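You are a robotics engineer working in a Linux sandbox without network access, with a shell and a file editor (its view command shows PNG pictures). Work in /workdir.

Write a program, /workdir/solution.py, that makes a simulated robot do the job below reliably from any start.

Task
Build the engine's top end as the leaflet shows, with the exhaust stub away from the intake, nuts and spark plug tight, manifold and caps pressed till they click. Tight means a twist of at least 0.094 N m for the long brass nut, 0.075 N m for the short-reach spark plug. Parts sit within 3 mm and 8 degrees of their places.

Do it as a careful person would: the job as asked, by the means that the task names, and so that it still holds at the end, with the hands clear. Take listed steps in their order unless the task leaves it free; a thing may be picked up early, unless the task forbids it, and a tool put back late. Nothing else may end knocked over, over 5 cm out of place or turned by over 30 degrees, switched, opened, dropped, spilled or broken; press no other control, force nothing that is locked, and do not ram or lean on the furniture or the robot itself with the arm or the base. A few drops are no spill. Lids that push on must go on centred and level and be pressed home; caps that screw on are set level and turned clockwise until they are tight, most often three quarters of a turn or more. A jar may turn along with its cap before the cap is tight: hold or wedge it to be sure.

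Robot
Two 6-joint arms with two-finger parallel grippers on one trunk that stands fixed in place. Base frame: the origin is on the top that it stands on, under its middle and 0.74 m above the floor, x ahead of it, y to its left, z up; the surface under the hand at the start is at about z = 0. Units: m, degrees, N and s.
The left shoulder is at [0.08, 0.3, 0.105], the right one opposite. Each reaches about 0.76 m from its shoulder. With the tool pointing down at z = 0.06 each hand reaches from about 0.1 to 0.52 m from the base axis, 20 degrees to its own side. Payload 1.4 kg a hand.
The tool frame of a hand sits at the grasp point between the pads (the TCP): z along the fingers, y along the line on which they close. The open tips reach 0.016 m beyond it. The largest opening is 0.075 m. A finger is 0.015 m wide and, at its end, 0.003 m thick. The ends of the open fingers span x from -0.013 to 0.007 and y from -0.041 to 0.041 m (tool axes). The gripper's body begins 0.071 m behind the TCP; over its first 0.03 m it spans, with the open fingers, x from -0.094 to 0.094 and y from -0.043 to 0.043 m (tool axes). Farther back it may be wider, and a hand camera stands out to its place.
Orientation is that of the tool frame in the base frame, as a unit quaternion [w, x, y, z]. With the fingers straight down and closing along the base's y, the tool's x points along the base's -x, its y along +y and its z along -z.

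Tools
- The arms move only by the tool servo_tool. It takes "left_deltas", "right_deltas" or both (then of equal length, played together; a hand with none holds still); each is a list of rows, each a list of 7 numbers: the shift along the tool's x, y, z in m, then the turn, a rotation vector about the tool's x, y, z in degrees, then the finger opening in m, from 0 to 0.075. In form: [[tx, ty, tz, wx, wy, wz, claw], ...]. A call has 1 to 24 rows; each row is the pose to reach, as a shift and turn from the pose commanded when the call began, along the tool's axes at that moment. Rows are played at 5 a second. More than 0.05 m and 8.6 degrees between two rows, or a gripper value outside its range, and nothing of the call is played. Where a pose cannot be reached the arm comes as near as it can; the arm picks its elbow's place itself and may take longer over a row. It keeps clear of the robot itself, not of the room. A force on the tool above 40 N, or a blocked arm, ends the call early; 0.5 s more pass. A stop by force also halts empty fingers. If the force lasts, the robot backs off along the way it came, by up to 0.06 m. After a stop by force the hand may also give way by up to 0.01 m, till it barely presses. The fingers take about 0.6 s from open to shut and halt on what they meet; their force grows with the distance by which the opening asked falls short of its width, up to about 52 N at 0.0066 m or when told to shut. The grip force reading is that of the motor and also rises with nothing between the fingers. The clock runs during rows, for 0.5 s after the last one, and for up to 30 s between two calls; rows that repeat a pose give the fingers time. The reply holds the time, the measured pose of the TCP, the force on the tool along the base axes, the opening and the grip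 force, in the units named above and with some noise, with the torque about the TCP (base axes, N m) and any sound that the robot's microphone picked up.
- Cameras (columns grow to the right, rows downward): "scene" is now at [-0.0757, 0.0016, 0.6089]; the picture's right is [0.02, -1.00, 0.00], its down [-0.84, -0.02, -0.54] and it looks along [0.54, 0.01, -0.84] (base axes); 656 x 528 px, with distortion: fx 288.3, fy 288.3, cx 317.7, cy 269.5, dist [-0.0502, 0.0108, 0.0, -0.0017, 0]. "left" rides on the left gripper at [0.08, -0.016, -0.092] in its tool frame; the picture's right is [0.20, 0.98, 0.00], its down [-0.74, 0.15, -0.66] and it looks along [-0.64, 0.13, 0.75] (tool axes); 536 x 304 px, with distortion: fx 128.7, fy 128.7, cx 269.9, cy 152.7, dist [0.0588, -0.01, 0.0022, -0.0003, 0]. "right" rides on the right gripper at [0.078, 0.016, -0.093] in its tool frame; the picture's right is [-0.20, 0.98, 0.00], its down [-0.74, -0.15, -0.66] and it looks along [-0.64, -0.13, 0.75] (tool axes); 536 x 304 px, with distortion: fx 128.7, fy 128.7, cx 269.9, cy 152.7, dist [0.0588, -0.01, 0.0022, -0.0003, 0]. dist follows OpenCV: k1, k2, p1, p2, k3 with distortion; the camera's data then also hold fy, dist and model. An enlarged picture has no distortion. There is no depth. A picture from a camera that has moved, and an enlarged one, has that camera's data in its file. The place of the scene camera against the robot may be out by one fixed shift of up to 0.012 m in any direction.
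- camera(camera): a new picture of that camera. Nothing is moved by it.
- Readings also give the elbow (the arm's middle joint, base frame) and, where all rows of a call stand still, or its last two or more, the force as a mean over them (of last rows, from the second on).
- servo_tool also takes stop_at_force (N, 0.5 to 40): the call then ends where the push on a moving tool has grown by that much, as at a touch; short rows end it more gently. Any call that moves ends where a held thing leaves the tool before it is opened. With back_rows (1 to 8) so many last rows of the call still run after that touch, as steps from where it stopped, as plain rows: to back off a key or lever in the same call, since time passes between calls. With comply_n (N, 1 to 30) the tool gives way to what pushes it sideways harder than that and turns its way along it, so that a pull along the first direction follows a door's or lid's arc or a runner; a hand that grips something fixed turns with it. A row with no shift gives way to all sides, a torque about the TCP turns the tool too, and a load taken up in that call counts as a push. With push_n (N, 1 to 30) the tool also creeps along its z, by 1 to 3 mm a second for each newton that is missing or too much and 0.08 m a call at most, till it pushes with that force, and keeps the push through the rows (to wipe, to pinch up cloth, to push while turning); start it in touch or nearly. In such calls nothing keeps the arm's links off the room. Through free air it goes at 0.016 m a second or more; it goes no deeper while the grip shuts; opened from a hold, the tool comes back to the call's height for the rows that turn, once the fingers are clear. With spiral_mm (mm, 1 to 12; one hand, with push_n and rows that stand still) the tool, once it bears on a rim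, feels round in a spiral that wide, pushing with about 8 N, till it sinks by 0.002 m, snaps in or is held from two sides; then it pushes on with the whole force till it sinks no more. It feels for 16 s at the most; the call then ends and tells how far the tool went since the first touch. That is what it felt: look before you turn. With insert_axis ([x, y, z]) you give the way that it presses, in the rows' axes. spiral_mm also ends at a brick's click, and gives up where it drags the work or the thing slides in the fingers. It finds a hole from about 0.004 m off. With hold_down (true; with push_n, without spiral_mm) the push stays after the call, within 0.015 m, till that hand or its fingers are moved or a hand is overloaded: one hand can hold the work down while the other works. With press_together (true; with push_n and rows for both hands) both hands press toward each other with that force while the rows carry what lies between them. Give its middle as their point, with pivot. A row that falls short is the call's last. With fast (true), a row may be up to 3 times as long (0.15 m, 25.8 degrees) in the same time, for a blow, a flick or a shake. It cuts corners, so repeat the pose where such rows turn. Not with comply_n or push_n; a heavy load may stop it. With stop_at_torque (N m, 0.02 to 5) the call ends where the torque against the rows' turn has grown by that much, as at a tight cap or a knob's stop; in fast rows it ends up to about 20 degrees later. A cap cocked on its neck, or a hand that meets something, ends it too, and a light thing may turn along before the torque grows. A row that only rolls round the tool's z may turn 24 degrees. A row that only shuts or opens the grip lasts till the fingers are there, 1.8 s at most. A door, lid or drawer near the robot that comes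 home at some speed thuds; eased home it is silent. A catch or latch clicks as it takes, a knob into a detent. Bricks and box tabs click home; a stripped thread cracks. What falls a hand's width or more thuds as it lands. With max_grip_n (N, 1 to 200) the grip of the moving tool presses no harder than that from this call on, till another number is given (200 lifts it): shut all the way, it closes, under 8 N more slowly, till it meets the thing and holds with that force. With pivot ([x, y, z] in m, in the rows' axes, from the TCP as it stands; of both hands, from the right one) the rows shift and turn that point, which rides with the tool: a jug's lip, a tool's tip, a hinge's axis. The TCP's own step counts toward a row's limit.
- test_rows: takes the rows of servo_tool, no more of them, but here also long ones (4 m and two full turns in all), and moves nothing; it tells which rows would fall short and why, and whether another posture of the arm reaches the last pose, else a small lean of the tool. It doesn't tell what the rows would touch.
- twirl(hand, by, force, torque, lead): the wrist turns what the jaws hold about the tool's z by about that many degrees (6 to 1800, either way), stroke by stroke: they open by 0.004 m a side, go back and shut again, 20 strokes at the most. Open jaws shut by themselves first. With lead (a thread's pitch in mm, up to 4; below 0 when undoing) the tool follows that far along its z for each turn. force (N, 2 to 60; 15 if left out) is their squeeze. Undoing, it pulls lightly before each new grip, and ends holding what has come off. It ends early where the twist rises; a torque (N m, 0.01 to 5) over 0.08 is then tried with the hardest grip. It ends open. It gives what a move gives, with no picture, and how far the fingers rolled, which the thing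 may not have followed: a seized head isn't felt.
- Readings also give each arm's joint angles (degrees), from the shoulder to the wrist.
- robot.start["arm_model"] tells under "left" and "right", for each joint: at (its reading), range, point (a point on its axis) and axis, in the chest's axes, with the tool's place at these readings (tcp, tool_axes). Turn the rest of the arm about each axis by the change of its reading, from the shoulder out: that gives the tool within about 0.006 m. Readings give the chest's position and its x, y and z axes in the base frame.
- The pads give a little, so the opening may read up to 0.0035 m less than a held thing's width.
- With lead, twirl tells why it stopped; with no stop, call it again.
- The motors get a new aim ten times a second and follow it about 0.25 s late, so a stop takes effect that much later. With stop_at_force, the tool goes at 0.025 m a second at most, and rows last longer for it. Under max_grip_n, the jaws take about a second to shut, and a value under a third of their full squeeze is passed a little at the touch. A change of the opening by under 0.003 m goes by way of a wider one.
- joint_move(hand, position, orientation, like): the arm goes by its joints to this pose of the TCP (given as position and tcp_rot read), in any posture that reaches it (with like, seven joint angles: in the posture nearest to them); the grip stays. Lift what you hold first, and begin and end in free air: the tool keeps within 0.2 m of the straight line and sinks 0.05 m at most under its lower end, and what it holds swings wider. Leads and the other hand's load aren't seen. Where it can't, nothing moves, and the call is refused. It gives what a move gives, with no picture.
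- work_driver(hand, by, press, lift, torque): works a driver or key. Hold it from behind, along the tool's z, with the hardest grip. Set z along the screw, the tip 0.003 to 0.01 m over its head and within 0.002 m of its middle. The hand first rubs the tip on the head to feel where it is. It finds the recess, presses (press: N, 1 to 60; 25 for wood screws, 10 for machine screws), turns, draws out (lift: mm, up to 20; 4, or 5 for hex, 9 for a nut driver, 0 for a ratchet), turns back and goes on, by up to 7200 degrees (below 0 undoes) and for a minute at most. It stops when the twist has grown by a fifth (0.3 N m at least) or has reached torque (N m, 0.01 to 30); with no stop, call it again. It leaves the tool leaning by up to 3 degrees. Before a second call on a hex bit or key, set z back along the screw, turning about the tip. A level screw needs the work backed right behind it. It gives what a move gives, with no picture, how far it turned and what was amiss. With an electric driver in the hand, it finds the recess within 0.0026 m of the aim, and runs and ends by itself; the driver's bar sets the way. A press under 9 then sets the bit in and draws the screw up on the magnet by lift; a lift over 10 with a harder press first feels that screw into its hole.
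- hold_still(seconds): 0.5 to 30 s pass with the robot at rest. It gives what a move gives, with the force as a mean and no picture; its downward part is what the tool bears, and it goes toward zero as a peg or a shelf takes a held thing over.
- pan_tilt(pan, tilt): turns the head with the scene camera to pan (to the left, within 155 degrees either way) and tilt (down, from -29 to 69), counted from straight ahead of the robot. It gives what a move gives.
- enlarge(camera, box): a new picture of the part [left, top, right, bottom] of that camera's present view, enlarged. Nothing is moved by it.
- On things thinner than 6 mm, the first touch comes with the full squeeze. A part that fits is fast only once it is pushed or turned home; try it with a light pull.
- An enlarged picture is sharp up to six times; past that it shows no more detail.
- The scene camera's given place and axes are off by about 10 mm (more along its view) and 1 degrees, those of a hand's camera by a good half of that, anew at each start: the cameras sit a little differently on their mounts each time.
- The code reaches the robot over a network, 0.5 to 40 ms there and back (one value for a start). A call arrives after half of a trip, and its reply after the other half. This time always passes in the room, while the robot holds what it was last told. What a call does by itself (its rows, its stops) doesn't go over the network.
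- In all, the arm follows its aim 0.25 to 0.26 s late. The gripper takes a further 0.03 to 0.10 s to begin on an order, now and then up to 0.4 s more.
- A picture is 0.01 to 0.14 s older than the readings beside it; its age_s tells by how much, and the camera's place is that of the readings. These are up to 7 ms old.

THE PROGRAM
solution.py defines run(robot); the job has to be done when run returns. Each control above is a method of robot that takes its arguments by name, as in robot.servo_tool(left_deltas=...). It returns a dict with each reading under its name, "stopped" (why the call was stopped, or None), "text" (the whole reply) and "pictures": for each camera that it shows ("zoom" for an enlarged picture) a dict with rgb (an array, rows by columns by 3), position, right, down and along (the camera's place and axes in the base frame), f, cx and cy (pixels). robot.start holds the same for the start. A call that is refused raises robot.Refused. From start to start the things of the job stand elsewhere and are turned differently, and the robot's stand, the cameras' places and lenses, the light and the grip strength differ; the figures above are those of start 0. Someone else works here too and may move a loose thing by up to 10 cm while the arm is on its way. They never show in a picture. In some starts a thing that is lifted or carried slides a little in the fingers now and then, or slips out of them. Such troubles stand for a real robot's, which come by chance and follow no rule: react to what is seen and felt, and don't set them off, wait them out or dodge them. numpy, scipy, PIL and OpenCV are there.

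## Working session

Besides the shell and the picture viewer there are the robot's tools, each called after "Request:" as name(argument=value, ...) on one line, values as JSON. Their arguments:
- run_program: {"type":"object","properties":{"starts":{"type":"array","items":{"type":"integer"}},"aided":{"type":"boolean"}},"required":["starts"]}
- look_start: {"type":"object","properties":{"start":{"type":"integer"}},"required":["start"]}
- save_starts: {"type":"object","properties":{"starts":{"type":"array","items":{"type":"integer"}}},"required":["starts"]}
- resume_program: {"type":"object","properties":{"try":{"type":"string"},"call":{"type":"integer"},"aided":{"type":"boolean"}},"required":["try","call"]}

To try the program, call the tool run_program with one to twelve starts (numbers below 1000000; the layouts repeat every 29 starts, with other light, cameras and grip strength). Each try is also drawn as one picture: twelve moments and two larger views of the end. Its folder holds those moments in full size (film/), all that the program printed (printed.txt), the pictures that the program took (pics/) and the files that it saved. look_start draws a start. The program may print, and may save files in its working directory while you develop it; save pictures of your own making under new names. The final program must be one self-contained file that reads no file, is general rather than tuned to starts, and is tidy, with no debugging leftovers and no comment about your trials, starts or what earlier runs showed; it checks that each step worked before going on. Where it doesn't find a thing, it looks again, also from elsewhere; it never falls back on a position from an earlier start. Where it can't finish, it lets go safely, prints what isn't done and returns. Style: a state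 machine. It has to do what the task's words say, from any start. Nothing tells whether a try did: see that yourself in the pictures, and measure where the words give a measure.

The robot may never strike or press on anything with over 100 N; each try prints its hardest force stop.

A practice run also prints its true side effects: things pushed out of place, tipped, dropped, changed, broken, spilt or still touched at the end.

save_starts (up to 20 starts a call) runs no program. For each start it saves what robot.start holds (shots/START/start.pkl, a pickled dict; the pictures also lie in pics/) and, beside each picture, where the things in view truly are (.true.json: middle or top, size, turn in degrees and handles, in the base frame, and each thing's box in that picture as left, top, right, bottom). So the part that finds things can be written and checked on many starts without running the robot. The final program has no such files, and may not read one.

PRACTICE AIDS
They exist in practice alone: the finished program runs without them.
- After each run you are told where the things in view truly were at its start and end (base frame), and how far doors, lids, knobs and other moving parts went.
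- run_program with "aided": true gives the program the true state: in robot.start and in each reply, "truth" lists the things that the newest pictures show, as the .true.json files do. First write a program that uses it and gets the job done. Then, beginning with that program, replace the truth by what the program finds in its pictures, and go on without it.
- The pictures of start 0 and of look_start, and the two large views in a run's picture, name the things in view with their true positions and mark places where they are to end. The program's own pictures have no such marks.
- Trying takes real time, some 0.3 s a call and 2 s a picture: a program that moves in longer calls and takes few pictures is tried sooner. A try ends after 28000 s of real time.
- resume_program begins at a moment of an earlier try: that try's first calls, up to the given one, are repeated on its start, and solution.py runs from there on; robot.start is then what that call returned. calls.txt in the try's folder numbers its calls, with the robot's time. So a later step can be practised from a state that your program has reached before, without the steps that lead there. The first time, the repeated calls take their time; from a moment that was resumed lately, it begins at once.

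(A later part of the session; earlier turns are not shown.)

```bash
cd /workdir && for s in 25 26 27; do echo "=== $s"; grep -E "found|looked|SETBACK|PEER|refind (nut|spark)" runs/032_start$s/notes.txt | cut -c1-150; done; cat dev/sv.py; cat dev/o.py
```

```text
=== 25
32 16s found cylinder 0.78 [119.1 204.0 28.0] -72.46 0.31
32 16s found head 0.78 [123.7 64.3 11.9] 140.75 0.10
32 16s found base gasket 0.87 [-52.5 175.5 17.7] 90.01 0.05
32 16s found head gasket 0.82 [-23.0 281.3 18.3] 85.48 0.37
32 16s found manifold 0.71 [106.8 -152.5 17.0] 0.61 0.01
32 16s found red cap 0.79 [114.9 -293.4 5.80] 3.60 0.04
32 16s found suppressor cap 0.77 [-153.8 -56.0 21.5] -2.99 0.08
32 16s found spark plug 0.57 [-120.8 -235.1 34.0] 38.29 0.26
32 16s found reed valve 0.61 [49.9 -139.9 11.3] -103.21 56.54
32 16s found nut 0.71 [-41.5 -261.2 18.0] 67.59 0.02
32 16s found nut 0.70 [126.2 -216.6 9.00] 63.83 0.01
32 16s found nut 0.61 [-58.5 -407.7 6.48] 117.34 90.76
32 16s found washer 0.60 [35.1 254.8 18.5] -2.09 0.01
32 16s found washer 0.59 [35.2 206.7 18.5] -1.53 0.01
32 16s found washer 0.55 [35.4 158.5 18.5] 0.33 0.00
32 16s found washer 0.55 [35.2 302.8 18.5] -1.21 0.00
32 16s found dowel 0.63 [191.1 -363.8 9.46] 6.04 0.04
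32 16s found dowel 0.63 [-64.5 -222.8 18.4] 7.93 0.08
42 69s looked 0 0
348 506s refind nut 0.82 [-0.15 -0.00 0.15] z 0.08 tilt 0.53 unrest 0.13
401 640s refind nut 0.88 [-0.08 -0.23 0.11] z 9.08 tilt 0.19 unrest 0.10
460 780s refind nut 0.77 [-0.15 0.28 2.37] z 2.31 tilt 90.15 unrest 2.34
535 921s looked 0 0
=== 26
32 15s found cylinder 0.77 [104.2 270.1 28.1] -78.14 0.27
32 15s found head 0.76 [137.5 -95.8 11.9] 12.25 0.03
32 15s found base gasket 0.87 [-40.2 178.9 18.2] 95.04 0.08
32 15s found head gasket 0.85 [-47.6 284.0 18.3] 92.14 0.31
32 15s found manifold 0.70 [146.2 -280.9 17.0] 0.60 0.03
32 15s found red cap 0.78 [-42.8 -484.6 5.84] 2.31 0.12
32 15s found suppressor cap 0.81 [123.1 -367.3 21.5] -1.13 0.06
32 15s found spark plug 0.53 [108.2 -446.0 34.0] 58.33 0.17
32 15s found reed valve 0.77 [-133.5 -184.7 17.4] 157.89 0.09
32 15s found nut 0.74 [-94.7 -61.8 9.00] 69.51 0.07
32 15s found nut 0.68 [117.4 -199.5 9.00] 33.58 0.03
32 15s found nut 0.66 [208.3 -356.4 9.00] 79.83 0.02
32 15s found washer 0.63 [19.7 290.9 10.5] -1.12 0.04
32 15s found washer 0.60 [35.1 206.8 18.5] -1.31 0.01
32 15s found washer 0.59 [34.9 254.9 18.5] 1.67 0.02
32 15s found washer 0.59 [35.1 158.4 18.5] -1.38 0.01
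32 15s found dowel 0.63 [34.9 -308.4 18.4] 8.44 0.09
32 15s found dowel 0.55 [-216.3 -181.4 9.48] -4.40 0.06
42 68s looked 0 0
337 497s refind nut 0.71 [-0.92 0.34 0.67] z 0.64 tilt 0.28 unrest 0.67
387 624s refind nut 0.86 [0.10 0.55 -0.20] z -0.24 tilt 0.35 unrest 0.24
442 763s refind nut 0.84 [0.09 0.79 -1.05] z -1.11 tilt 0.57 unrest 1.11
491 887s looked 0 0
=== 27
32 15s found cylinder 0.71 [159.9 107.6 27.9] -125.31 0.12
32 15s found head 0.81 [-221.7 121.8 12.0] 16.75 0.20
32 15s found base gasket 0.84 [-23.5 184.2 17.5] 98.76 11.14
32 15s found head gasket 0.78 [-53.4 284.9 19.0] 89.80 0.85
32 15s found manifold 0.61 [88.4 -38.8 17.0] 2.56 0.09
32 15s found red cap 0.79 [-119.4 -282.8 5.81] -1.05 0.04
32 15s found suppressor cap 0.80 [-126.6 -24.8 21.5] -6.37 0.10
32 15s found spark plug 0.51 [187.3 -321.3 34.0] 69.37 0.24
32 15s found reed valve 0.80 [-149.1 -113.7 17.4] 158.20 0.09
32 15s found nut 0.70 [-96.2 -142.5 9.00] 70.96 0.03
32 15s found nut 0.67 [162.1 -368.7 9.01] 23.69 0.04
32 15s found nut 0.66 [27.2 -171.6 9.00] 53.62 0.01
32 15s found washer 0.60 [34.9 202.9 18.5] -0.30 0.00
32 15s found washer 0.59 [34.7 238.5 18.5] -0.27 0.01
32 15s found washer 0.55 [35.2 158.5 18.5] -1.39 0.00
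32 15s found washer 0.54 [35.0 302.7 18.5] 1.22 0.01
32 15s found dowel 0.61 [184.6 -160.1 9.47] -6.31 0.05
32 15s found dowel 0.56 [-62.1 -19.1 17.5] 4.22 0.04
42 69s looked 0 0
151 228s SETBACK the part isn't where it was seen
166 238s found cylinder 0.81 [125.6 41.9 27.9] -122.56 0.04
166 238s looked 0 0
177 264s SETBACK servo_tool was refused: row 8 steps farther than a row can; nothing moved
378 543s refind nut 0.80 [0.24 0.37 -0.35] z -0.47 tilt 1.01 unrest 0.47
441 688s refind nut 0.79 [0.26 0.00 0.19] z 0.07 tilt 1.09 unrest 0.17
496 825s refind nut 0.71 [-0.55 0.83 0.16] z 0.08 tilt 0.70 unrest 0.16
546 950s looked 0 0
"""replays surveys and searches: python3 dev/sv.py 013_0 ..."""
exec(open('/workdir/dev/o.py').read())
def truths(n):
    out=[]
    for f in glob.glob('shots/%d/pics/*.true.json'%(n%29)):
        d=json.load(open(f)); out+=d if isinstance(d,list) else d['things']
    return out
ims=[]
for run in sys.argv[1:]:
    DEV.out=lambda s:None; parts=[]; t0=time.time(); tr=truths(int(run.split('_')[1])); src={}; first=True
    for s,n,b,vs in looks(run):
        if s=='SURVEY' and not first or any(p.fitted for p in b.world.parts): break
        first=False; W=b.world; W.parts=parts; W.mirages=[]
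        for kind in KINDS: discover(W,vs,kind,open_ground(W))
        parts=W.parts
        for p in parts: src.setdefault(id(p),(p,s,vs))
    line=[]
    for p in parts:
        ts=[(norm(apply(W.base,1000*np.array(t['centre']))-p.middle),t['tilt']) for t in tr if t['name'].startswith(TRUE[p.kind.name])]
        d,tilt=min(ts,default=(999,0)); tl=tilt_of(p.T); bad=d>(10 if p.kind is CYLINDER else 4) or min(abs(tl-tilt),abs(180-tl-tilt))>8
        if bad and (d<30 or p.score<0.6) or p.score<0.5:
            line.append('%s %.2f d%.0f t%.0f/%.0f u%.1f %s'%(p.kind.name,p.score,d,tl,tilt,unrest(W.solids(but=p),p.kind,p.T),src[id(p)][1][:3]))
            v=min(src[id(p)][2],key=lambda v:norm(v.project(p.middle)-(v.width/2,v.height/2))); im=draw(v,[(p.kind.shape,p.T,(0,255,0))],2)
            ims.append(cv2.getRectSubPix(im,(200,200),tuple(map(float,2*v.project(p.middle)))))
    miss=collections.Counter(s.kind.name for s in STEPS)-collections.Counter(p.kind.name for p in parts)
    print(run,'%.0fs'%(time.time()-t0),'missing',dict(miss),'|',' ; '.join(line))
if ims: tile(ims,min(6,len(ims)))
"""offline: load the built sources and a saved state"""
import sys, glob, os
os.chdir('/workdir')
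src = open('dev/header.py').read() + ''.join(open(f).read() for f in sorted(glob.glob('src/*.py')))
exec(compile(src, 'all', 'exec'), globals())
DEV.out = print; Part.suspect = False; View.explained = None; World.unseen = np.zeros((0, 3))
import json
from PIL import Image
def pic(run, n):
    f = glob.glob('/workdir/runs/%s/pics/%03d_*.png' % (run, n))[0]
    d = json.load(open(f[:-3] + 'json')); d['rgb'] = np.array(Image.open(f).convert('RGB')); v = View(d); v.number = n
    return v
def load(run, n, state=''):
    run = run if 'start' in run else run.replace('_', '_start')
    b = restore(None, run, n, state)[0]; DEV.world = b.world
    return b
np.set_printoptions(precision=1, suppress=True, linewidth=160)
def looks(run):
    """yields (state, n, builder after, views) for every survey or search step"""
    run = run if 'start' in run else run.replace('_', '_start')
    fs = sorted(glob.glob('marks/%s/*.pkl' % run), key=lambda f: (int(os.path.basename(f)[:4]), os.path.getmtime(f)))
    st = [(int(os.path.basename(f)[:4]), os.path.basename(f)[5:-4]) for f in fs]
    calls = {int(l.split()[0]): l.split()[-1] for l in open('runs/%s/calls.txt' % run)}
    pics = sorted(int(os.path.basename(f).split('_')[0]) for f in glob.glob('runs/%s/pics/*zoom.png' % run))
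    num = dict(zip([n for n in calls if calls[n] == 'enlarge'], pics))
    for (n, s), (m, t) in zip(st, st[1:]):
        ns = [k for k in range(n + 1, m + 1) if k in num]
        if s in ('SURVEY', 'SEARCH') and ns:
            b = load(run, m, t); vs = [pic(run, num[k]) for k in ns]
            if s == 'SURVEY':
                vs = [v for v in vs if v.width > 600]
                for v in vs: v.T = b.rig.head_pose(); v.near = b.rig.stands() + [x for a in b.rig.arms for x in a.bodies()]
            else:
                a = min(b.rig.arms, key=lambda a: norm((b.world.base @ vs[0].read - a.camera_pose())[:3, 3]))
                for v in vs: v.T = a.camera_pose(); v.wood = b.rig.lenses[a.hand].wood; v.near = b.rig.stands() + a.other.bodies() + [x for x in a.bodies() if x[0] not in (WRIST, LENS)]
            yield s, m, b, vs
def draw(v, items, k=1.0):
    im = cv2.resize(v.rgb[:, :, ::-1], None, fx=k, fy=k)
    for shape, T, c in items:
        for u, w in v.project(apply(T, outline(shape, T, v.eye, most=400)[0])) * k:
            if 0 <= u < im.shape[1] and 0 <= w < im.shape[0]: im[int(w), int(u)] = c
    return im
def tile(ims, cols, f='tmp/a.png'):
    h, w = max(i.shape[0] for i in ims), max(i.shape[1] for i in ims); rows = -(-len(ims) // cols); o = np.zeros((h * rows, w * cols, 3), np.uint8)
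    for k, i in enumerate(ims): o[k // cols * h:, k % cols * w:][:i.shape[0], :i.shape[1]] = i
    cv2.imwrite(f, o)
def last_views(run, n, state, k):
    """the builder saved at call n and its last k pictures"""
    run = run if 'start' in run else run.replace('_', '_start')
    calls = {int(l.split()[0]): l.split()[-1] for l in open('runs/%s/calls.txt' % run)}
    pics = sorted(int(os.path.basename(f).split('_')[0]) for f in glob.glob('runs/%s/pics/*zoom.png' % run))
    num = dict(zip([m for m in calls if calls[m] == 'enlarge'][::-1], pics[::-1]))
    b = load(run, n, state); vs = [pic(run, num[m]) for m in sorted(m for m in num if m <= n)[-k:]]
    for v in vs:
        if v.width > 600: v.T = b.rig.head_pose(); v.near = b.rig.stands() + [x for a in b.rig.arms for x in a.bodies()]
        else:
            a = min(b.rig.arms, key=lambda a: norm((b.world.base @ v.read - a.camera_pose())[:3, 3]))
            v.T = a.camera_pose(); v.wood = b.rig.lenses[a.hand].wood; v.near = b.rig.stands() + a.other.bodies() + [x for x in a.bodies() if x[0] not in (WRIST, LENS)]
    return b, vs
```

```bash
cd /workdir && cat src/e_world.py; sed -n 1,196p src/c_vision.py
```

```text
# ---------------------------------------------------------------- what stands where

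def solid(points, top=None):
    """An upright box or cylinder round the points: middle, direction, half sides, rounding and top."""
    flat = np.ascontiguousarray(points[:, :2], np.float32)
    top = points[:, 2].max() if top is None else top
    (x, y), (length, width), angle = cv2.minAreaRect(flat)
    radius = float(np.linalg.norm(flat - (x, y), axis=1).max())
    if math.pi * radius ** 2 < length * width:
        return [x, y, 1, 0, 0, 0, radius, top]
    return [x, y, math.cos(math.radians(angle)), math.sin(math.radians(angle)), length / 2, width / 2, 0, top]


def stepped(points, shares=(0, 0.3, 0.5, 0.7)):
    """Solids that follow a body where it narrows toward its top."""
    low, high = points[:, 2].min(), points[:, 2].max()
    solids = []
    for lower, upper in zip(shares, (*shares[1:], 1)):
        step = solid(points[points[:, 2] >= low + lower * (high - low)], low + upper * (high - low))
        if solids and sum(step[4:7]) > sum(solids[-1][4:7]) - 1.5:
            solids[-1][7] = step[7]
        else:
            solids.append(step)
    return solids


def beside(solids, points):
    """How far each point is from each solid, seen from above."""
    x, y, c, s, a, b, rounding, _ = solids.T[:, :, None]
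    dx, dy = points[:, 0] - x, points[:, 1] - y
    u, v = np.abs(c * dx + s * dy) - a, np.abs(c * dy - s * dx) - b
    return np.sqrt(np.maximum(u, 0) ** 2 + np.maximum(v, 0) ** 2) + np.minimum(np.maximum(u, v), 0) - rounding


def floor_under(solids, points, margin):
    """The top of the highest solid that comes within a margin of each point, seen from above."""
    return ((beside(solids, points) < margin) * solids[:, 7:]).max(0)


def distances(solids, points, far=40.0):
    """How far each point is from the nearest solid."""
    low, high = points.min(0), points.max(0)
    close = beside(solids, (low + high)[None] / 2)[:, 0] < far + norm((high - low)[:2]) / 2
    solids = solids[close & (solids[:, 7] > low[2] - far)].astype(np.float32)
    points = points.astype(np.float32)
    side, over = beside(solids, points), points[:, 2] - solids[:, 7:]
    apart = np.where((side > 0) & (over > 0), np.sqrt(side * side + over * over), np.maximum(side, over))
    return apart.min(0, initial=far)


FIXED = np.array([solid(piece.faces.reshape(-1, 3)) for piece in FIXTURES + NEIGHBOURS + [TABLE]]
                 + [[x + dx, y + dy, 1, 0, 0, 0, (outer - inner) / 2, top] for x, y, outer, inner, top in HOLDERS
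                    for dx, dy, _ in circle((outer + inner) / 2, 0, int(outer))])


class Part:
    """A part with its pose, how well it showed there and from where. It is suspect if a second look didn't show it."""

    def __init__(self, kind, T, score, eye):
        self.kind, self.T, self.score, self.eye = kind, T, score, eye
        self.fitted = self.suspect = False

    @property
    def middle(self):
        return apply(self.T, self.kind.middle)

    @property
    def skin(self):
        return apply(self.T, self.kind.skin)

    def overlaps(self, other):
        """Whether the two can't both be there, or are one part seen at two depths."""
        if self.kind is other.kind and norm(np.cross(other.middle - self.middle, unit(self.eye - self.middle))) < 6:
            return True
        return any(beside(np.array([solid(a.skin)]), b.middle[None])[0, 0] < 0
                   and b.skin[:, 2].min() < a.skin[:, 2].max() - 0.6 and a.skin[:, 2].min() < b.skin[:, 2].max() + 1
                   for a, b in ((self, other), (other, self))) or norm(self.middle - other.middle) < 8


class World:
    """The bench with the parts that are known to lie on it or to sit on the engine."""

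    def __init__(self):
        self.calibration = Calibration()
        self.leaflet = None
        self.parts, self.mirages, self.unseen = [], [], np.zeros((0, 3))

    @property
    def base(self):
        return inv(self.calibration.bench())

    @property
    def complete(self):
        return sum(not part.suspect for part in self.parts) == len(STEPS)

    @property
    def doubts(self):
        return [part for part in self.parts if part.score < CLEAR and not part.suspect]

    @property
    def blind(self):
        """Solids for the spots that no picture has shown."""
        return np.c_[self.unseen[:, :2], np.tile([1, 0, 0, 0, 8, 0], (len(self.unseen), 1))]

    def loose(self, kind):
        return [part for part in self.parts if part.kind is kind and not part.fitted]

    def bodies(self, but=None):
        return [(BENCH, np.eye(4))] + [(part.kind.shape, part.T) for part in self.parts if part is not but]

    def furniture(self):
        """The solids of everything but the parts."""
        robot = [circle(52, 60), circle(42, 130), circle(24, 330) - (8, 0, 0), circle(40, 700) - (50, 0, 0)]
        robot += [ring + (60, y, 0) for y in (-300, 300) for ring in (circle(40, 140), oblong(68, 200, 2))]
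        board = [oblong(200 - x, 435, 1.74 * (x + 10)) + (100 + x / 2 - 3, 0, 0) for x in range(0, 150, 10)]
        return np.r_[FIXED, [solid(apply(self.base, ring)) for ring in robot],
                     [solid(apply(self.leaflet, ring)) for ring in board]]

    def solids(self, but=None):
        parts = [step for part in self.parts if part is not but for step in stepped(part.skin)]
        return np.r_[self.furniture(), np.reshape(parts, (-1, 8))]

    def floors(self):
        """The solids on which a part may rest."""
        solids = np.r_[self.furniture(), np.reshape([solid(part.skin) for part in self.parts if part.fitted], (-1, 8))]
        engine = np.hypot(*solids[:, :2].T) < 100
        return solids[(solids[:, 4:6].max(1) > 16) & (engine | (solids[:, 7] < 18))]


def unrest(solids, kind, T):
    """How deep a part with that pose would be in the solids, or how far one side of it would be from support."""
    points = apply(T, kind.skin)
    apart = distances(solids, points, 10.0)
    sides = circle(1, 0, 8) @ (points - apply(T, kind.middle)).T > -0.1 * kind.radius
    return float(max(-apart.min(), np.where(sides, apart, 10).min(1).max()))


def supported(floors, kind, T, eye):
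    """The poses like T, on the line of sight through it, in which a part rests on one of the floors."""
    middle, found = apply(T, kind.middle), []
    levels = np.unique(floors[:, 7])[::-1]
    moves = (levels - kind.underside(T))[:, None] * (middle - eye) / (middle[2] - eye[2])
    for level, move, apart in zip(levels, moves, beside(floors, middle + moves).T):
        if (apart[floors[:, 7] == level].min() < (0.5 * kind.radius if kind.height < 2 else 2.5)
                and apart[floors[:, 7] > level].min(initial=0) > -1.5):
            found.append(shift(*move) @ T)
    return found


# ---------------------------------------------------------------- pictures

EDGE = 0.035
FRAME = 100


def colour_of(rgb):
    """Brightness, redness and yellowness, as logarithms."""
    return np.log(rgb + 8.0) @ np.array([[1 / 3, 1, 0], [1 / 3, -1, 1], [1 / 3, 0, -1]])


class View:
    """A picture with the pose T of its camera (x to the right, y down), the bodies near its lens and the colour
    that wood has in it."""

    def __init__(self, picture):
        self._take(picture["rgb"], float(picture["f"]), np.array([picture["cx"], picture["cy"]], float))
        self.dist = picture.get("dist")
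        u, _, vt = np.linalg.svd(np.array([picture[k] for k in ("right", "down", "along")], float).T)
        self.read = pose(u @ vt, 1000 * np.asarray(picture["position"], float))
        self.T = self.read
        self.near, self.explained = [], None
        colours = colour_of(self.rgb[::6, ::6].reshape(-1, 3))
        self.wood = np.median(colours[colours[:, 1:].sum(1) >= np.median(colours[:, 1:].sum(1))], 0)

    def _take(self, rgb, f, centre):
        self.rgb, self.f, self.centre = np.ascontiguousarray(rgb, np.uint8), f, centre
        self.height, self.width = self.rgb.shape[:2]
        self._tones = self._fields = self._half = None

    @property
    def eye(self):
        return self.T[:3, 3]

    def pixels(self, local):
        """The pixels of points given in the camera's frame."""
        xy = local[..., :2] / np.maximum(local[..., 2:], 1e-3)
        if self.dist is not None:
            k1, k2, p1, p2 = self.dist[:4]
            x, y = np.clip(xy[..., 0], -9, 9), np.clip(xy[..., 1], -9, 9)
            r2 = np.minimum(x * x + y * y, 5.0)
            grow = 1 + k1 * r2 + k2 * r2 * r2
            xy = np.stack([x * grow + 2 * p1 * x * y + p2 * (r2 + 2 * x * x),
                           y * grow + 2 * p2 * x * y + p1 * (r2 + 2 * y * y)], -1)
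        return xy * self.f + self.centre

    def project(self, points):
        return self.pixels(apply(inv(self.T), points))

    def shows(self, uv, border=3):
        return ((uv >= border) & (uv <= (self.width - 1 - border, self.height - 1 - border))).all(-1)

    def inside(self, point):
        """How many pixels a point is from the picture's border."""
        u, v = self.project(point)
        return min(u, v, self.width - u, self.height - v)

    def explain(self, points, along):
        """Notes that the edges through these points belong to something known."""
        self.explained = np.zeros((self.height, self.width), np.uint8)
        ends = np.stack([self.project(points + k * along) for k in (-2, 2)], 1)
        cv2.polylines(self.explained, list(ends.round().astype(np.int32)), False, 1, 2)

    def tells_of(self, points):
        """Which points are in the picture and not on an edge that is explained already."""
        uv = self.project(points)
        seen = self.shows(uv)
        if self.explained is not None:
            u, v = uv[seen].round().astype(int).T
            seen[seen] = self.explained[v, u] == 0
        return seen

    def rays(self, uv):
        xy = (np.asarray(uv, float) - self.centre) / self.f
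        return np.concatenate([xy, np.ones_like(xy[..., :1])], -1) @ self.T[:3, :3].T

    def on_level(self, uv, z):
        """Where the rays of an enlarged picture meet the level z."""
        ray = self.rays(uv)
        return self.eye + ray * (z - self.eye[2]) / ray[..., 2:]

    @property
    def tones(self):
        if self._tones is None:
            self._tones = cv2.GaussianBlur(np.log(self.rgb.astype(np.float32) + 25), (0, 0), 0.8)
        return self._tones

    @property
    def fields(self):
        """For eight directions, how clearly an edge with that normal passes each pixel."""
        if self._fields is None:
            gx, gy = (cv2.Sobel(self.tones, cv2.CV_32F, k, 1 - k, scale=1 / 8) for k in (1, 0))
            total = np.ones((1, 3), np.float32)
            xx, yy, xy = (cv2.transform(each, total) for each in (gx * gx, gy * gy, gx * gy))
            power = xx + yy + 1e-9
            strength = power / (power + EDGE ** 2)
            c, s = (xx - yy) / power, 2 * xy / power
            self._fields = np.zeros((8, self.height + 2 * FRAME, self.width + 2 * FRAME), np.int8)
            for k in range(8):
                match = np.maximum(c * math.cos(k * math.pi / 4) + s * math.sin(k * math.pi / 4), 0)
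                field = cv2.GaussianBlur(strength * match * match, (0, 0), 1.0)
                self._fields[k, FRAME:-FRAME, FRAME:-FRAME] = 100 * (field - 0.6 * cv2.blur(field, (13, 13)))
        return self._fields

    def halved(self, times=1):
        if times <= 0:
            return self
        if self._half is None:
            self._half = copy.copy(self)
            self._half._take(cv2.pyrDown(self.rgb), self.f / 2, self.centre / 2)
        self._half.T = self.T
        return self._half.halved(times - 1)

    def trace(self, T, points, along):
        """The pixels and picture normals of edge points whose frame has the pose T in the camera's."""
        uv = self.pixels(apply(T, points))
        direction = unit(self.pixels(apply(T, points + 0.2 * along)) - uv)
        return uv, direction[:, ::-1] * (1, -1)

    def slide(self, uv, normal, reach):
        """How well the edge points match the picture for each shift of up to reach pixels."""
        seen = self.shows(uv, reach - FRAME + 1)
        bins = np.round(np.arctan2(normal[seen, 1], normal[seen, 0]) * 8 / np.pi).astype(int) % 8
        u, v = (np.round(uv[seen]).astype(int) + FRAME - reach).T
        windows = np.lib.stride_tricks.sliding_window_view(self.fields, (2 * reach + 1,) * 2, (1, 2))
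        return windows[bins, v, u].sum(0, np.int16 if len(u) < 320 else np.int32) / np.float32(100 * max(len(uv), 1))

    def crossings(self, uv, normal, reach):
        """The places and strengths of the edges that cross each normal."""
        steps = np.arange(-reach - 2, reach + 3, dtype=np.float32)
        line = uv[:, None] + steps[None, :, None] * normal[:, None]
        side = normal[:, None, ::-1] * (1, -1)
        left, right = (cv2.remap(self.tones, (line + k * side).astype(np.float32), None, cv2.INTER_LINEAR,
                                 borderMode=cv2.BORDER_REPLICATE) for k in (-1, 1))
        both = left + right
        across = (((both[:, 2:] - both[:, :-2]) / 4) ** 2).sum(2)
        lengthwise = (((left - right)[:, 2:-2] / 2) ** 2).sum(2)
        slope = np.sqrt(across)
        before, here, beyond = slope[:, :-2], slope[:, 1:-1], slope[:, 2:]
        peak = (here >= before) & (here > beyond)
        place = steps[2:-2] + peak * (beyond - before) / (2 * np.abs(2 * here - before - beyond) + 1e-9)
        return place, peak * here ** 2 / (here ** 2 + 5 * lengthwise + EDGE ** 2)


def peak(scores):
    """The best of the scores that View.slide gives, and its shift."""
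    v, u = np.unravel_index(scores.argmax(), scores.shape)
    return float(scores[v, u]), np.array([u, v]) - len(scores) // 2


class Fit:
    """Draws modelled edges onto those of pictures.

    Each sighting is (view, points, directions, place); place(x) gives the points' frame in the camera's
    for the unknowns x, which start at zero with the given spread. The score tells how well the edges show,
    the variety how far they are from all running one way."""

    def __init__(self, sightings, spread, reach=6, start=None):
        spread = np.asarray(spread, float)
        self.prior = np.linalg.inv(spread) if spread.ndim == 2 else np.diag(1 / spread ** 2)
        self.x = np.zeros(len(spread)) if start is None else np.array(start, float)
        self.sightings = sightings
        self.score, self.count, self.variety, self.information = 0.0, 0, 0.0, 0 * self.prior
        for width in (reach, max(3, reach // 2), 3):
            self._refine(width)

    def _refine(self, reach):
        slopes, places, strengths, normals = [], [], [], []
        for view, points, along, place in self.sightings:
            uv, normal = view.trace(place(self.x), points, along)
            seen = view.shows(uv)
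            if seen.any():
                uv, normal, points = uv[seen], normal[seen], points[seen]
                moves = [view.pixels(apply(place(self.x + 0.02 * e), points)) - uv for e in np.eye(len(self.x))]
                slopes.append((np.array(moves) * normal).sum(2).T / 0.02)
                found = view.crossings(uv, normal, reach)
                places.append(found[0])
                strengths.append(found[1])
                normals.append(normal @ (1, 1j))
        if not slopes:
            return
        J, place, strength, normal = (np.concatenate(each) for each in (slopes, places, strengths, normals))
        step = np.zeros(len(self.x))
        for sigma in np.geomspace(reach / 2, max(0.7, reach / 6), 6):
            share = strength * np.exp(-0.5 * ((place - (J @ step)[:, None]) / sigma) ** 2)
            total = share.sum(1) + 1e-9
            weight = total / (total + 0.3) / (1 + sigma ** 2)
            self.information = J.T @ (J * weight[:, None])
            pull = J.T @ (weight * (share * place).sum(1) / total)
            step = np.linalg.solve(self.information + self.prior, pull - self.prior @ self.x)
        self.x = self.x + step
        support = (strength * np.exp(-0.5 * ((place - (J @ step)[:, None]) / 1.2) ** 2)).max(1)
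        variety = 1 - abs(support @ normal ** 2) / (support.sum() + 1e-9)
        self.score, self.count, self.variety = float(support.mean()), len(J), variety
```

```bash
cd /workdir && diff src_030/d_kinematics.py src/d_kinematics.py; diff src_030/g_robot.py src/g_robot.py; diff src_030/i_surveying.py src/i_surveying.py; cat src/h_planning.py
```

```text
# ---------------------------------------------------------------- planning ways and grasps

HOVER = 16.0


def balls(arm, frames):
    """Middles and radii of balls that cover the camera, the wrist and the forearm."""
    lens = apply(arm.mount, (0, 0, -12))
    on_tool = [lens, 0.65 * lens + (0, 0, -42), 0.3 * lens + (0, 0, -84), (-44, 0, -115), (-44, 0, -166)]
    elbow, wrist = frames[2, :3, 3], frames[3, :3, 3]
    forearm = wrist + np.linspace(0, 1, 5)[:, None] * (elbow - wrist)
    return (np.r_[apply(frames[-1], on_tool), apply(frames[3], [(70, 0, 50)]), forearm],
            np.array([18, 10, 10, 42, 42, 38, 42, 44, 48, 54, 60]))


def room(arm, q, solids, opening, carried=None, shy=0.0):
    """How far the arm at these readings stays from the solids and, less shy, from itself. A margin that grows with
    the distance from the fingertips is taken off."""
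    allowed = berth(arm.hand, q, opening) - 4
    if allowed < -5:
        return allowed
    frames = arm.frames(q)
    skin = hand_skin(opening) if carried is None else np.r_[hand_skin(opening), carried]
    middles, radii = balls(arm, frames)
    points = apply(frames[-1], skin)
    apart = np.r_[distances(solids, points, 25.0), distances(solids, middles, 70.0)]
    for limb, low, high, radius in ((frames[1], 40, 264, 22 + shy), (frames[0], -105, 35, 38 + shy)):
        x, y, z = apply(inv(limb), np.r_[points, middles[:4]]).T
        apart[:len(x)] = np.minimum(apart[:len(x)], np.sqrt(x * x + y * y + (z - np.clip(z, low, high)) ** 2) - radius)
    return float(min(allowed, (apart - np.r_[0.04 * np.maximum(TIP - skin[:, 2], 0), radii + 4]).min()))


def raised(arm, q, height):
    """Readings with the tool that much higher, drawn away from the arm's foot if it is close to it, and leaning
    outward no more than the wrist needs."""
    T = chain(arm.hand, q)[-1]
    outward = np.clip(200 - norm((T[:3, 3] - foot(arm.hand))[:2]), 0, 0.7 * height)
    T = shift(*outward * turn(2, q[0])[:2, 0], height) @ T
    for lean in range(0, 80, 3):
        higher = joints(arm.hand, nudged(T, np.r_[0, 0, 0, -lean * turn(2, q[0])[:3, 1]]))
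        if leeway(higher) >= min(leeway(q), 1.0) - 0.01:
            return higher if berth(arm.hand, higher, arm.opening) > 4 else None
    return None


def route(arm, goal, at_a_pinch):
    """The corners of a way from the arm's aim to the goal: up, across and down. None where there is no clear one."""
    solids, opening, carried = arm.world.solids(), arm.opening, arm.carried
    ladders = []
    for q in (arm.aim, goal):
        rungs = [raised(arm, q, height) for height in (25, 55, 90, 130, 170, 210, 250)]
        ladders.append([q] + [rung for rung in rungs if rung is not None])

    others, sizes = balls(arm.other, arm.other.frames(arm.other.q))
    others, sizes = np.r_[others, apply(arm.other.tool, [(-10, 0, -25)])], np.r_[sizes, 45]

    def spare(q):
        middles, radii = balls(arm, arm.frames(q))
        apart = np.linalg.norm(middles[:, None] - others, axis=2) - radii[:, None] - sizes
        return min(apart.min() - 40, room(arm, q, solids, opening, carried, 18))

    def clear(a, b, enough):
        count = int(np.abs((b - a) * (8, 8, 6, 5, 3, 2.5)).sum() / 22) + 2
        return all(spare(a + (b - a) * k / (count - 1)) >= enough for k in sorted(range(count), key=lambda k: k % 4))

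    pairs = sorted(itertools.product(*(range(len(ladder)) for ladder in ladders)), key=sum)
    tucks = (None, (-15, 0, 60, 0), (-35, 20, 85, 0), (-20, -55, 10, 0))
    margins = (14.0, 5.0, min(-3.0, spare(arm.aim) - 1))[:3 if at_a_pinch else 2]
    for enough, tuck, swing in itertools.product(margins, tucks, (1, 0.6)):
        for up, down in pairs:
            a, b = ladders[0][up], ladders[1][down]
            detour = [np.r_[swing * q[0], tuck or q[1:5], q[5]] for q in (a, b) if tuck or swing < 1]
            across = [a, *detour, b]
            if all(clear(p, q, enough) for p, q in zip(across, across[1:])):
                return ladders[0][1:up + 1] + across[1:-1] + ladders[1][down::-1]
    return None


def strain(q):
    """The cost of a posture: infinite out of reach, high near the ends of the joints."""
    if leeway(q) < 1:
        return math.inf
    return (max(0.0, 6 - leeway(q)) / 4) ** 2 + (q[5] / 200) ** 2 + (q[4] / 100) ** 2 + (q[1] / 110) ** 2


def crowding(clearance):
    """The cost of having only that much room."""
    if clearance < -1:
        return math.inf
    return (max(0.0, 6 - clearance) / 3.2) ** 3 + 3 * max(0.0, 2.2 - clearance) ** 2


def bite(points):
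    """How far the deepest of some points in the tool's frame lies within the outline of the pads."""
    x, _, z = points.T
    return float(np.min([TIP - 0.5 - z, 5.5 - x, (x + 20.3 - 0.9 * z) / 1.345], 0).max(initial=-99))


def grasp_pose(hold, azimuth, lean):
    """The tool's pose in the part's frame. The camera's side of the hand rises with the lean."""
    cosine, sine = math.cos(math.radians(lean)), math.sin(math.radians(lean))
    inward = hold.depth - 6 * (abs(cosine) + abs(sine))
    height = hold.top - inward if cosine > -0.01 else hold.bottom + inward
    return turn(2, azimuth) @ shift(hold.aside * np.sign(lean), 0, height) @ turn(1, lean) @ DOWN @ shift(z=6 - TIP)


VARIANTS = sorted((a + b + c, spare, shallow, slide) for (spare, a), (shallow, b), (slide, c) in itertools.product(
    ((14, 0), (9, 0.6), (5.5, 2), (4, 5)), ((0, 0), (4, 1.5), (7, 3)), [(k, 0.3 * k * k) for k in range(-3, 4)]))


class Grasp:
    """One way to take a part that has the pose T, or to set it down so. The fingers turn a part that lies askew."""

    def __init__(self, arm, kind, T, hold, azimuth, lean, skew=0.0):
        self.arm, self.kind, self.T, self.hold, self.azimuth, self.lean = arm, kind, T, hold, azimuth, lean
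        self.key = arm.hand, hold, azimuth % kind.period if kind.period else 0, lean
        self.tool = T @ grasp_pose(hold, azimuth, lean)
        cornered = kind.period == 60 and azimuth % 60 != 0
        self.width = hold.width * (1.15 if cornered else 1)
        self.span = (self.width + 11 * math.sin(math.radians(abs(skew)))) / math.cos(math.radians(skew))
        self.opening, self.grounded, self.snug, self.whole_cost = self.width + 14, False, False, None
        slant = 180 - tilt_of(self.tool)
        self.cost = math.inf
        if slant < 62:
            edge_on = kind is WASHER and lean < -35
            self.cost = (slant / 35) ** 2 + (4 * self.tool[2, 1]) ** 2 + hold.price + 3 * cornered + 4 * edge_on
            across = -SIDE[arm.hand] * (self.tool[1, 3] - arm.world.base[1, 3])
            self.cost += strain(arm.reading(self.tool)) + min(max(0.0, across - 80) / 40, 3.5) ** 2 + abs(skew) / 4
        if self.cost < math.inf:
            q = arm.reading(self.over(HOVER))
            allowed = berth(arm.hand, q, self.span) if leeway(q) >= 0.5 else -99
            self.cost += max(0.0, 25 - allowed) / 10 if allowed > -4 else math.inf

    def over(self, margin):
        """The tool's pose, raised till the fingertips are that far above the part."""
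        top = apply(self.T, self.kind.corners)[:, 2].max()
        return shift(z=top + margin - apply(self.tool, TOE)[:, 2].min()) @ self.tool

    @property
    def at_hand(self):
        """Whether the hand is poised for this grasp."""
        return norm(gap(self.arm.tool, self.over(HOVER))) < 25

    def fitted(self, solids):
        """Chooses the opening, the height and the spot on the part that suit the surroundings. Gives the whole cost."""
        if self.whole_cost is None:
            self.whole_cost = math.inf
            breadth = solids[:, 4:6].max(1) if self.kind.height < 2 else solids[:, 4:6].min(1)
            below = (breadth + solids[:, 6] > 16) & (solids[:, 7] < max(18, self.kind.underside(self.T) + 1.5))
            floors, walls = solids[below], solids[~below]
            floors[:, 7] += min(0.0, self.kind.underside(self.T) + 1)
            if self.cost < math.inf and self._room(shift(z=9) @ self.tool, self.span, floors, walls) > -4:
                self._vary(floors, walls)
        return self.whole_cost

    def _room(self, tool, opening, floors, walls):
        arm, rise = self.arm, self.over(HOVER)[2, 3] - tool[2, 3]
        q, higher, lens = arm.reading(tool), arm.reading(shift(z=rise) @ tool), apply(tool @ arm.mount, [(0, 0, -12)])
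        if min(leeway(q), leeway(higher)) < 0.5:
            return -99
        return min(room(arm, q, walls, opening), distances(floors, lens)[0] - 21, berth(arm.hand, higher, opening) - 3)

    def _vary(self, floors, walls):
        plain, hold, thickness, tries = self.tool, self.hold, self.kind.height, 8
        flat = 30 if hold.width > 50 else 0
        band = np.array(list(itertools.product(np.linspace(-flat, flat, 1 + flat), [self.width / 2],
                                               np.linspace(hold.bottom, hold.top, 9))))
        bands = [apply(self.T @ turn(2, self.azimuth), band * (1, side, 1)) for side in (1, -1)]
        for price, spare, shallow, slide in VARIANTS:
            cost, opening = self.cost + price, self.span + spare
            if cost >= self.whole_cost or not tries:
                break
            tool = shift(*slide * (11 if flat else 2.5) * unit(plain[:2, 0])) @ plain
            skin = np.r_[hand_skin(opening), toes(self.width), toes((self.width + opening) / 2)]
            points, margins = apply(tool, skin), 0.05 * (TIP - skin[:, 2])
            lift = float((floor_under(floors, points, 1.2) + margins - points[:, 2]).max())
            tool = shift(z=max(shallow, lift)) @ tool
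            depth = min(np.mean([bite(apply(inv(tool), each) + (error, 0, 0)) for error in (-3, 0, 3)]) for each in bands)
            cost += 0.4 * max(0.0, 5 - depth) + 2.5 * max(0.0, min(3.0, 0.4 * thickness) - depth)
            tips = min(distances(walls, apply(tool, skin[skin[:, 2] > 0][:-2 * len(TOE) * 2])).min(),
                       distances(walls, apply(tool, toes(self.width))).min() + 1.5)
            if opening <= 75 and depth > min(2.0, 0.45 * thickness - 1.3) and cost + crowding(tips) < self.whole_cost:
                cost, tries = cost + crowding(min(tips, self._room(tool, opening, floors, walls))), tries - 1
                if cost < self.whole_cost:
                    under = [floor_under(floors, apply(tool, toes(opening)), margin) for margin in (-3, 3)]
                    self.whole_cost, self.tool, self.opening, self.snug = cost, tool, opening, tips < 2.5
                    self.grounded = lift > shallow - 1.5 and (np.ptp(under) < 1 or thickness < 2)
                    self.why = f"spare {spare} shallow {shallow} slide {slide} lift {lift:.1f} bite {depth:.1f} tips {tips:.1f}"  #D


def leans(kind, hold):
    """The leans at which the pads close on a hold and not on something wider."""
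    wider = kind.corners[np.abs(kind.corners[:, 1]) > 0.58 * hold.width]
    return [lean for lean in range(-180, 180, 5) if bite(apply(inv(grasp_pose(hold, 0, lean)), wider)) < -2]


def grasps(arms, kind, T, skew=0.0):
    """The reachable ways to take a part, not yet checked for room."""
    T = about(T, kind.middle)(np.r_[np.zeros(5), skew])
    flipped = about(T, kind.middle)(np.r_[0, 0, 0, 180 * T[:3, 1]])
    poses = [each for each in (T, flipped) if each[2, 2] > -0.5] if kind.reversible else [T]
    found = []
    for P, hold in itertools.product(poses, kind.holds):
        for lean, azimuth in itertools.product(leans(kind, hold), range(0, 360, kind.facets or 15)):
            _, across, up, _ = (P @ turn(2, azimuth) @ turn(1, lean))[2]
            if up > 0.45 and abs(across) < 0.54:
                found += [Grasp(arm, kind, P, hold, azimuth, lean, skew) for arm in arms]
    return [grasp for grasp in found if grasp.cost < math.inf]


class Placing:
    """The best way for an arm to bring a part, which has the pose grip in the tool's frame, to its seat: how the
    part is turned, how high it is let go, and how far it can be turned back and forth there."""

    ABOVE = 9.0

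    def __init__(self, arm, step, grip, width, solids):
        def free(seat, height):
            q = arm.reading(shift(z=height) @ seat @ inv(grip))
            return room(arm, q, solids, self.opening) + 2 if leeway(q) >= 1 else -99.0

        def swing(seat, way):
            return next((a for a in range(0, 90, 6) if min(free(seat @ turn(2, way * (a + 6)), height)
                                                           for height in (0, step.entry + 4)) < 1.5), 90)

        self.cost, self.seat, self.release, self.swing = math.inf, step.seat, 0.0, (0, 0)
        self.opening = 7 + (1.155 * step.kind.holds[0].width if step.thread else width)
        least, best, most = step.slide
        options = []
        for yaw in range(0, 360, 15 if step.kind.period < 180 else step.kind.period):
            seat = step.seat @ turn(2, yaw)
            over = arm.reading(shift(z=step.entry + self.ABOVE) @ seat @ inv(grip))
            options.append((strain(over) + ((180 - tilt_of(grip)) / 35) ** 2, yaw, seat))
        for cost, _, seat in sorted(options, key=lambda each: each[:2]):
            for release in range(least, most + 1, 4):
                total = cost + (3 + 0.06 * release if release > best else 0)
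                if total >= self.cost:
                    break
                total, swings = total + crowding(free(seat, release)), (0, 0)
                if step.thread and total < self.cost:
                    swings = swing(seat, 1), swing(seat, -1)
                    total += 400 / sum(swings) - 2 if sum(swings) >= 72 else math.inf
                if total < self.cost:
                    self.cost, self.seat, self.release, self.swing = total, seat, release, swings
            if step.thread and self.cost < math.inf:
                break


def second_grip(arm, step, height, solids):
    """The best placing, and the grip for it, of a part that is on its guide that high over its seat."""
    kind, hold = step.kind, step.kind.holds[0]
    azimuths = range(0, kind.period, kind.facets or 45) if kind.period >= 180 else [0]
    grips = [inv(grasp_pose(hold, azimuth, lean)) for azimuth in azimuths for lean in leans(kind, hold) if abs(lean) <= 50]
    options = [(Placing(arm, step, grip, hold.width, solids), grip) for grip in grips]
    return min(options, key=lambda each: each[0].cost + 3 * max(0.0, each[0].release + 2 - max(height, 2)))


def hemmed_in(world, part):
    """Whether it is a washer that lies flat and close by a wall."""
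    solids = world.solids(but=part)
    walls = solids[solids[:, 7] > part.kind.underside(part.T) + 1.5]
    return part.kind is WASHER and part.kind.tilt(part.T) < 10 and beside(walls, part.middle[None]).min() < 14


def dragging(world, arms, part):
    """How to bring a part into the open with the shut fingertips, on it if it is flat and else behind it: the arm,
    the tool's pose and a level step. None if there is no way."""
    solids, skin, level = world.solids(but=part), part.skin, part.kind.underside(part.T)
    flat = skin[:, 2].max() < level + 6
    walls, steps = solids[solids[:, 7] > level + 2.5], circle(19 if flat else 32, 0, 16)
    feet = apply(world.base, [foot(hand) * (1, 1, 0) for hand in SIDE])
    free = sum(np.minimum(beside(walls, part.middle + share * steps).min(0), 25) for share in (0.5, 1))
    free += floor_under(solids, part.middle + steps, -3).clip(max=level)
    free += np.linalg.norm(part.middle + steps - feet[:, None], axis=2).min(0).clip(max=150)
    for step in steps[np.argsort(-free)[:6]]:
        if beside(walls, skin + step / 2).min() < min(beside(walls, skin).min(), 0) - 2:
            continue
        x, y, _ = part.middle + (0.15 * step if flat else unit(step) * (((skin - part.middle) @ unit(step)).min() - 10))
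        options = []
        for arm, yaw, lean in itertools.product(arms, range(0, 360, 15), (0,) if flat else (-40, -20, 0, 20, 30, 36)):
            tool = shift(x, y, level + flat * part.kind.height) @ turn(2, yaw) @ turn(1, lean) @ DOWN @ shift(z=-TIP)
            tool = shift(z=6 * abs(tool[2, 0])) @ tool
            way = [arm.reading(shift(*aside) @ tool) for aside in ((0, 0, 0), step * (not flat), (0, 0, 2 * HOVER))]
            if all(leeway(q) >= 1 for q in way) and distances(solids, apply(tool, PALM_SKIN)).min() > 6:
                options.append((strain(way[0]) + (lean / 25) ** 2 + crowding(min(room(arm, q, walls, 0) for q in way) - 2),
                                arm, tool, step))
        cost, *best = min(options, key=lambda each: each[0], default=[math.inf])
        if cost < 30:
            return best
    return None


Plan = collections.namedtuple("Plan", "cost grasp stage", defaults=[math.inf, None, None])
Plan.__doc__ = """How to take a part and, if it can't go to its seat at once, how to set it down on the way."""


class Planner:
    """Finds how to get a part to its seat. Grasps like those that have failed cost more."""

    def __init__(self, world, arms, step, part, failed):
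        self.world, self.arms, self.step, self.kind, self.failed = world, arms, step, part.kind, failed
        self.solids = world.solids(but=part)
        self._placings = {}

    def placing_cost(self, grasp):
        """The reed valve's flange hides how it is turned, so a grasp of it is the better the more turns it suits."""
        def cost(azimuth):
            key = hand, hold, azimuth, lean
            if key not in self._placings:
                self._placings[key] = Placing(grasp.arm, self.step, inv(grasp_pose(*key[1:])), grasp.width, self.solids).cost
            return self._placings[key]

        hand, hold, turned, lean = grasp.key
        if self.kind is REED:
            return cost(turned) + np.mean([min(cost(azimuth), 12) for azimuth in range(15, 180, 30)]) - 2
        return cost(turned if self.kind.facets == 180 else 0)

    def options(self, T, skews=(0,)):
        found = [grasp for skew in skews for grasp in grasps(self.arms, self.kind, T, skew)]
        for grasp in found:
            alike = [1 - norm(gap(tool, grasp.tool)) / 60 for arm, tool in self.failed if arm is grasp.arm]
            grasp.cost += 2.5 * np.maximum(alike, 0).sum() ** 2 + 0.5 * (not grasp.at_hand)
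        return sorted(found, key=lambda grasp: grasp.cost)

    def direct(self, options, best=Plan()):
        """The cheapest of the grasps with which the part can be fitted."""
        for grasp in sorted(options, key=lambda each: each.cost + (each.lean / 35) ** 2):
            apt = abs(grasp.lean) <= 65 and not (self.step.thread and grasp.hold.price)
            if apt and grasp.cost + (grasp.lean / 35) ** 2 < best.cost:
                placing = self.placing_cost(grasp)
                if grasp.cost + placing < best.cost and grasp.fitted(self.solids) + placing < best.cost:
                    if self.kind.height < 2:
                        placing = Placing(grasp.arm, self.step, inv(grasp.tool) @ grasp.T, grasp.width, self.solids).cost
                    best = min(best, Plan(grasp.whole_cost + placing, grasp), key=lambda plan: plan.cost)
        return best

    def stages(self, away=320):
        """For each arm, a free spot on the table at about that distance from its foot."""
        spots = np.array([(x, y, 0.0) for x in range(-210, 160, 15) for y in range(-450, 451, 15)])
        taken = np.r_[self.solids[self.solids[:, 7] > 0], self.world.blind]
        free = np.minimum(beside(taken, spots).min(0) - self.kind.radius, 45)
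        reaches = [np.linalg.norm((spots - apply(self.world.base, foot(arm.hand)))[:, :2], axis=1) for arm in self.arms]
        return [spots[np.argmax(free - 0.2 * abs(reach - away) - 0.03 * abs(spots[:, 1]))] for reach in reaches]

    def rest(self, grasp):
        """How to set the part down where, or else much as, it lay when it was taken with that grasp."""
        (x, y, _), lift = self.stages()[0], -self.kind.underside(grasp.T)
        middle = apply(grasp.T, self.kind.middle)
        poses = [shift(x, y, lift) @ turn(2, yaw) @ shift(*-middle[:2]) @ grasp.T for yaw in range(0, 360, 20)]
        options = [Grasp(grasp.arm, self.kind, T, grasp.hold, grasp.azimuth, grasp.lean) for T in poses]
        return min(options + [grasp], key=lambda each: each.fitted(self.solids) + 3 * (each is not grasp))

    def plan(self, T):
        best = Plan()
        for skews in ((0,), (15, -15), (30, -30))[:3 if self.kind.facets or abs(T[2, 2]) < 0.8 else 1]:
            if best.cost > 30:
                options = self.options(T, skews)
                best = self.direct(options, best)
                for away, dear in ((320, 11), (170, 35)):
                    if best.cost > dear and any(grasp.fitted(self.solids) < best.cost for grasp in options):
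                        best = self.staged(T, options, self.stages(away), best)
        return best

    def staged(self, T, options, spots, best):
        """The cheapest way to set the part down where it can be taken better, if that is cheaper than the best so far."""
        firsts = collections.defaultdict(list)
        for grasp in options:
            firsts[grasp.key].append(grasp)
        now = self.kind.tilt(T)
        for tilt in (tilt for tilt in self.kind.rests if tilt == 0 or 30 < abs(tilt) < now + 20):
            yaws = range(0, 360 if tilt else self.kind.period or 1, 30)
            for (arm, spot), yaw in itertools.product(zip(self.arms, spots), yaws):
                seconds = grasps([arm], self.kind, self.kind.resting(*spot, yaw, tilt))
                onward = 4 + self.direct(seconds, Plan(25 + abs(tilt) / 5 if abs(tilt) < now - 20 else math.inf)).cost
                for second in seconds:
                    for first in firsts[second.key]:
                        if all(cost() + second.cost + onward < best.cost
                               for cost in (lambda: first.cost, lambda: first.fitted(self.solids))):
                            cost = first.whole_cost + second.fitted(self.solids) + onward
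                            best = Plan(cost, first, second) if cost < best.cost else best
        return best
```

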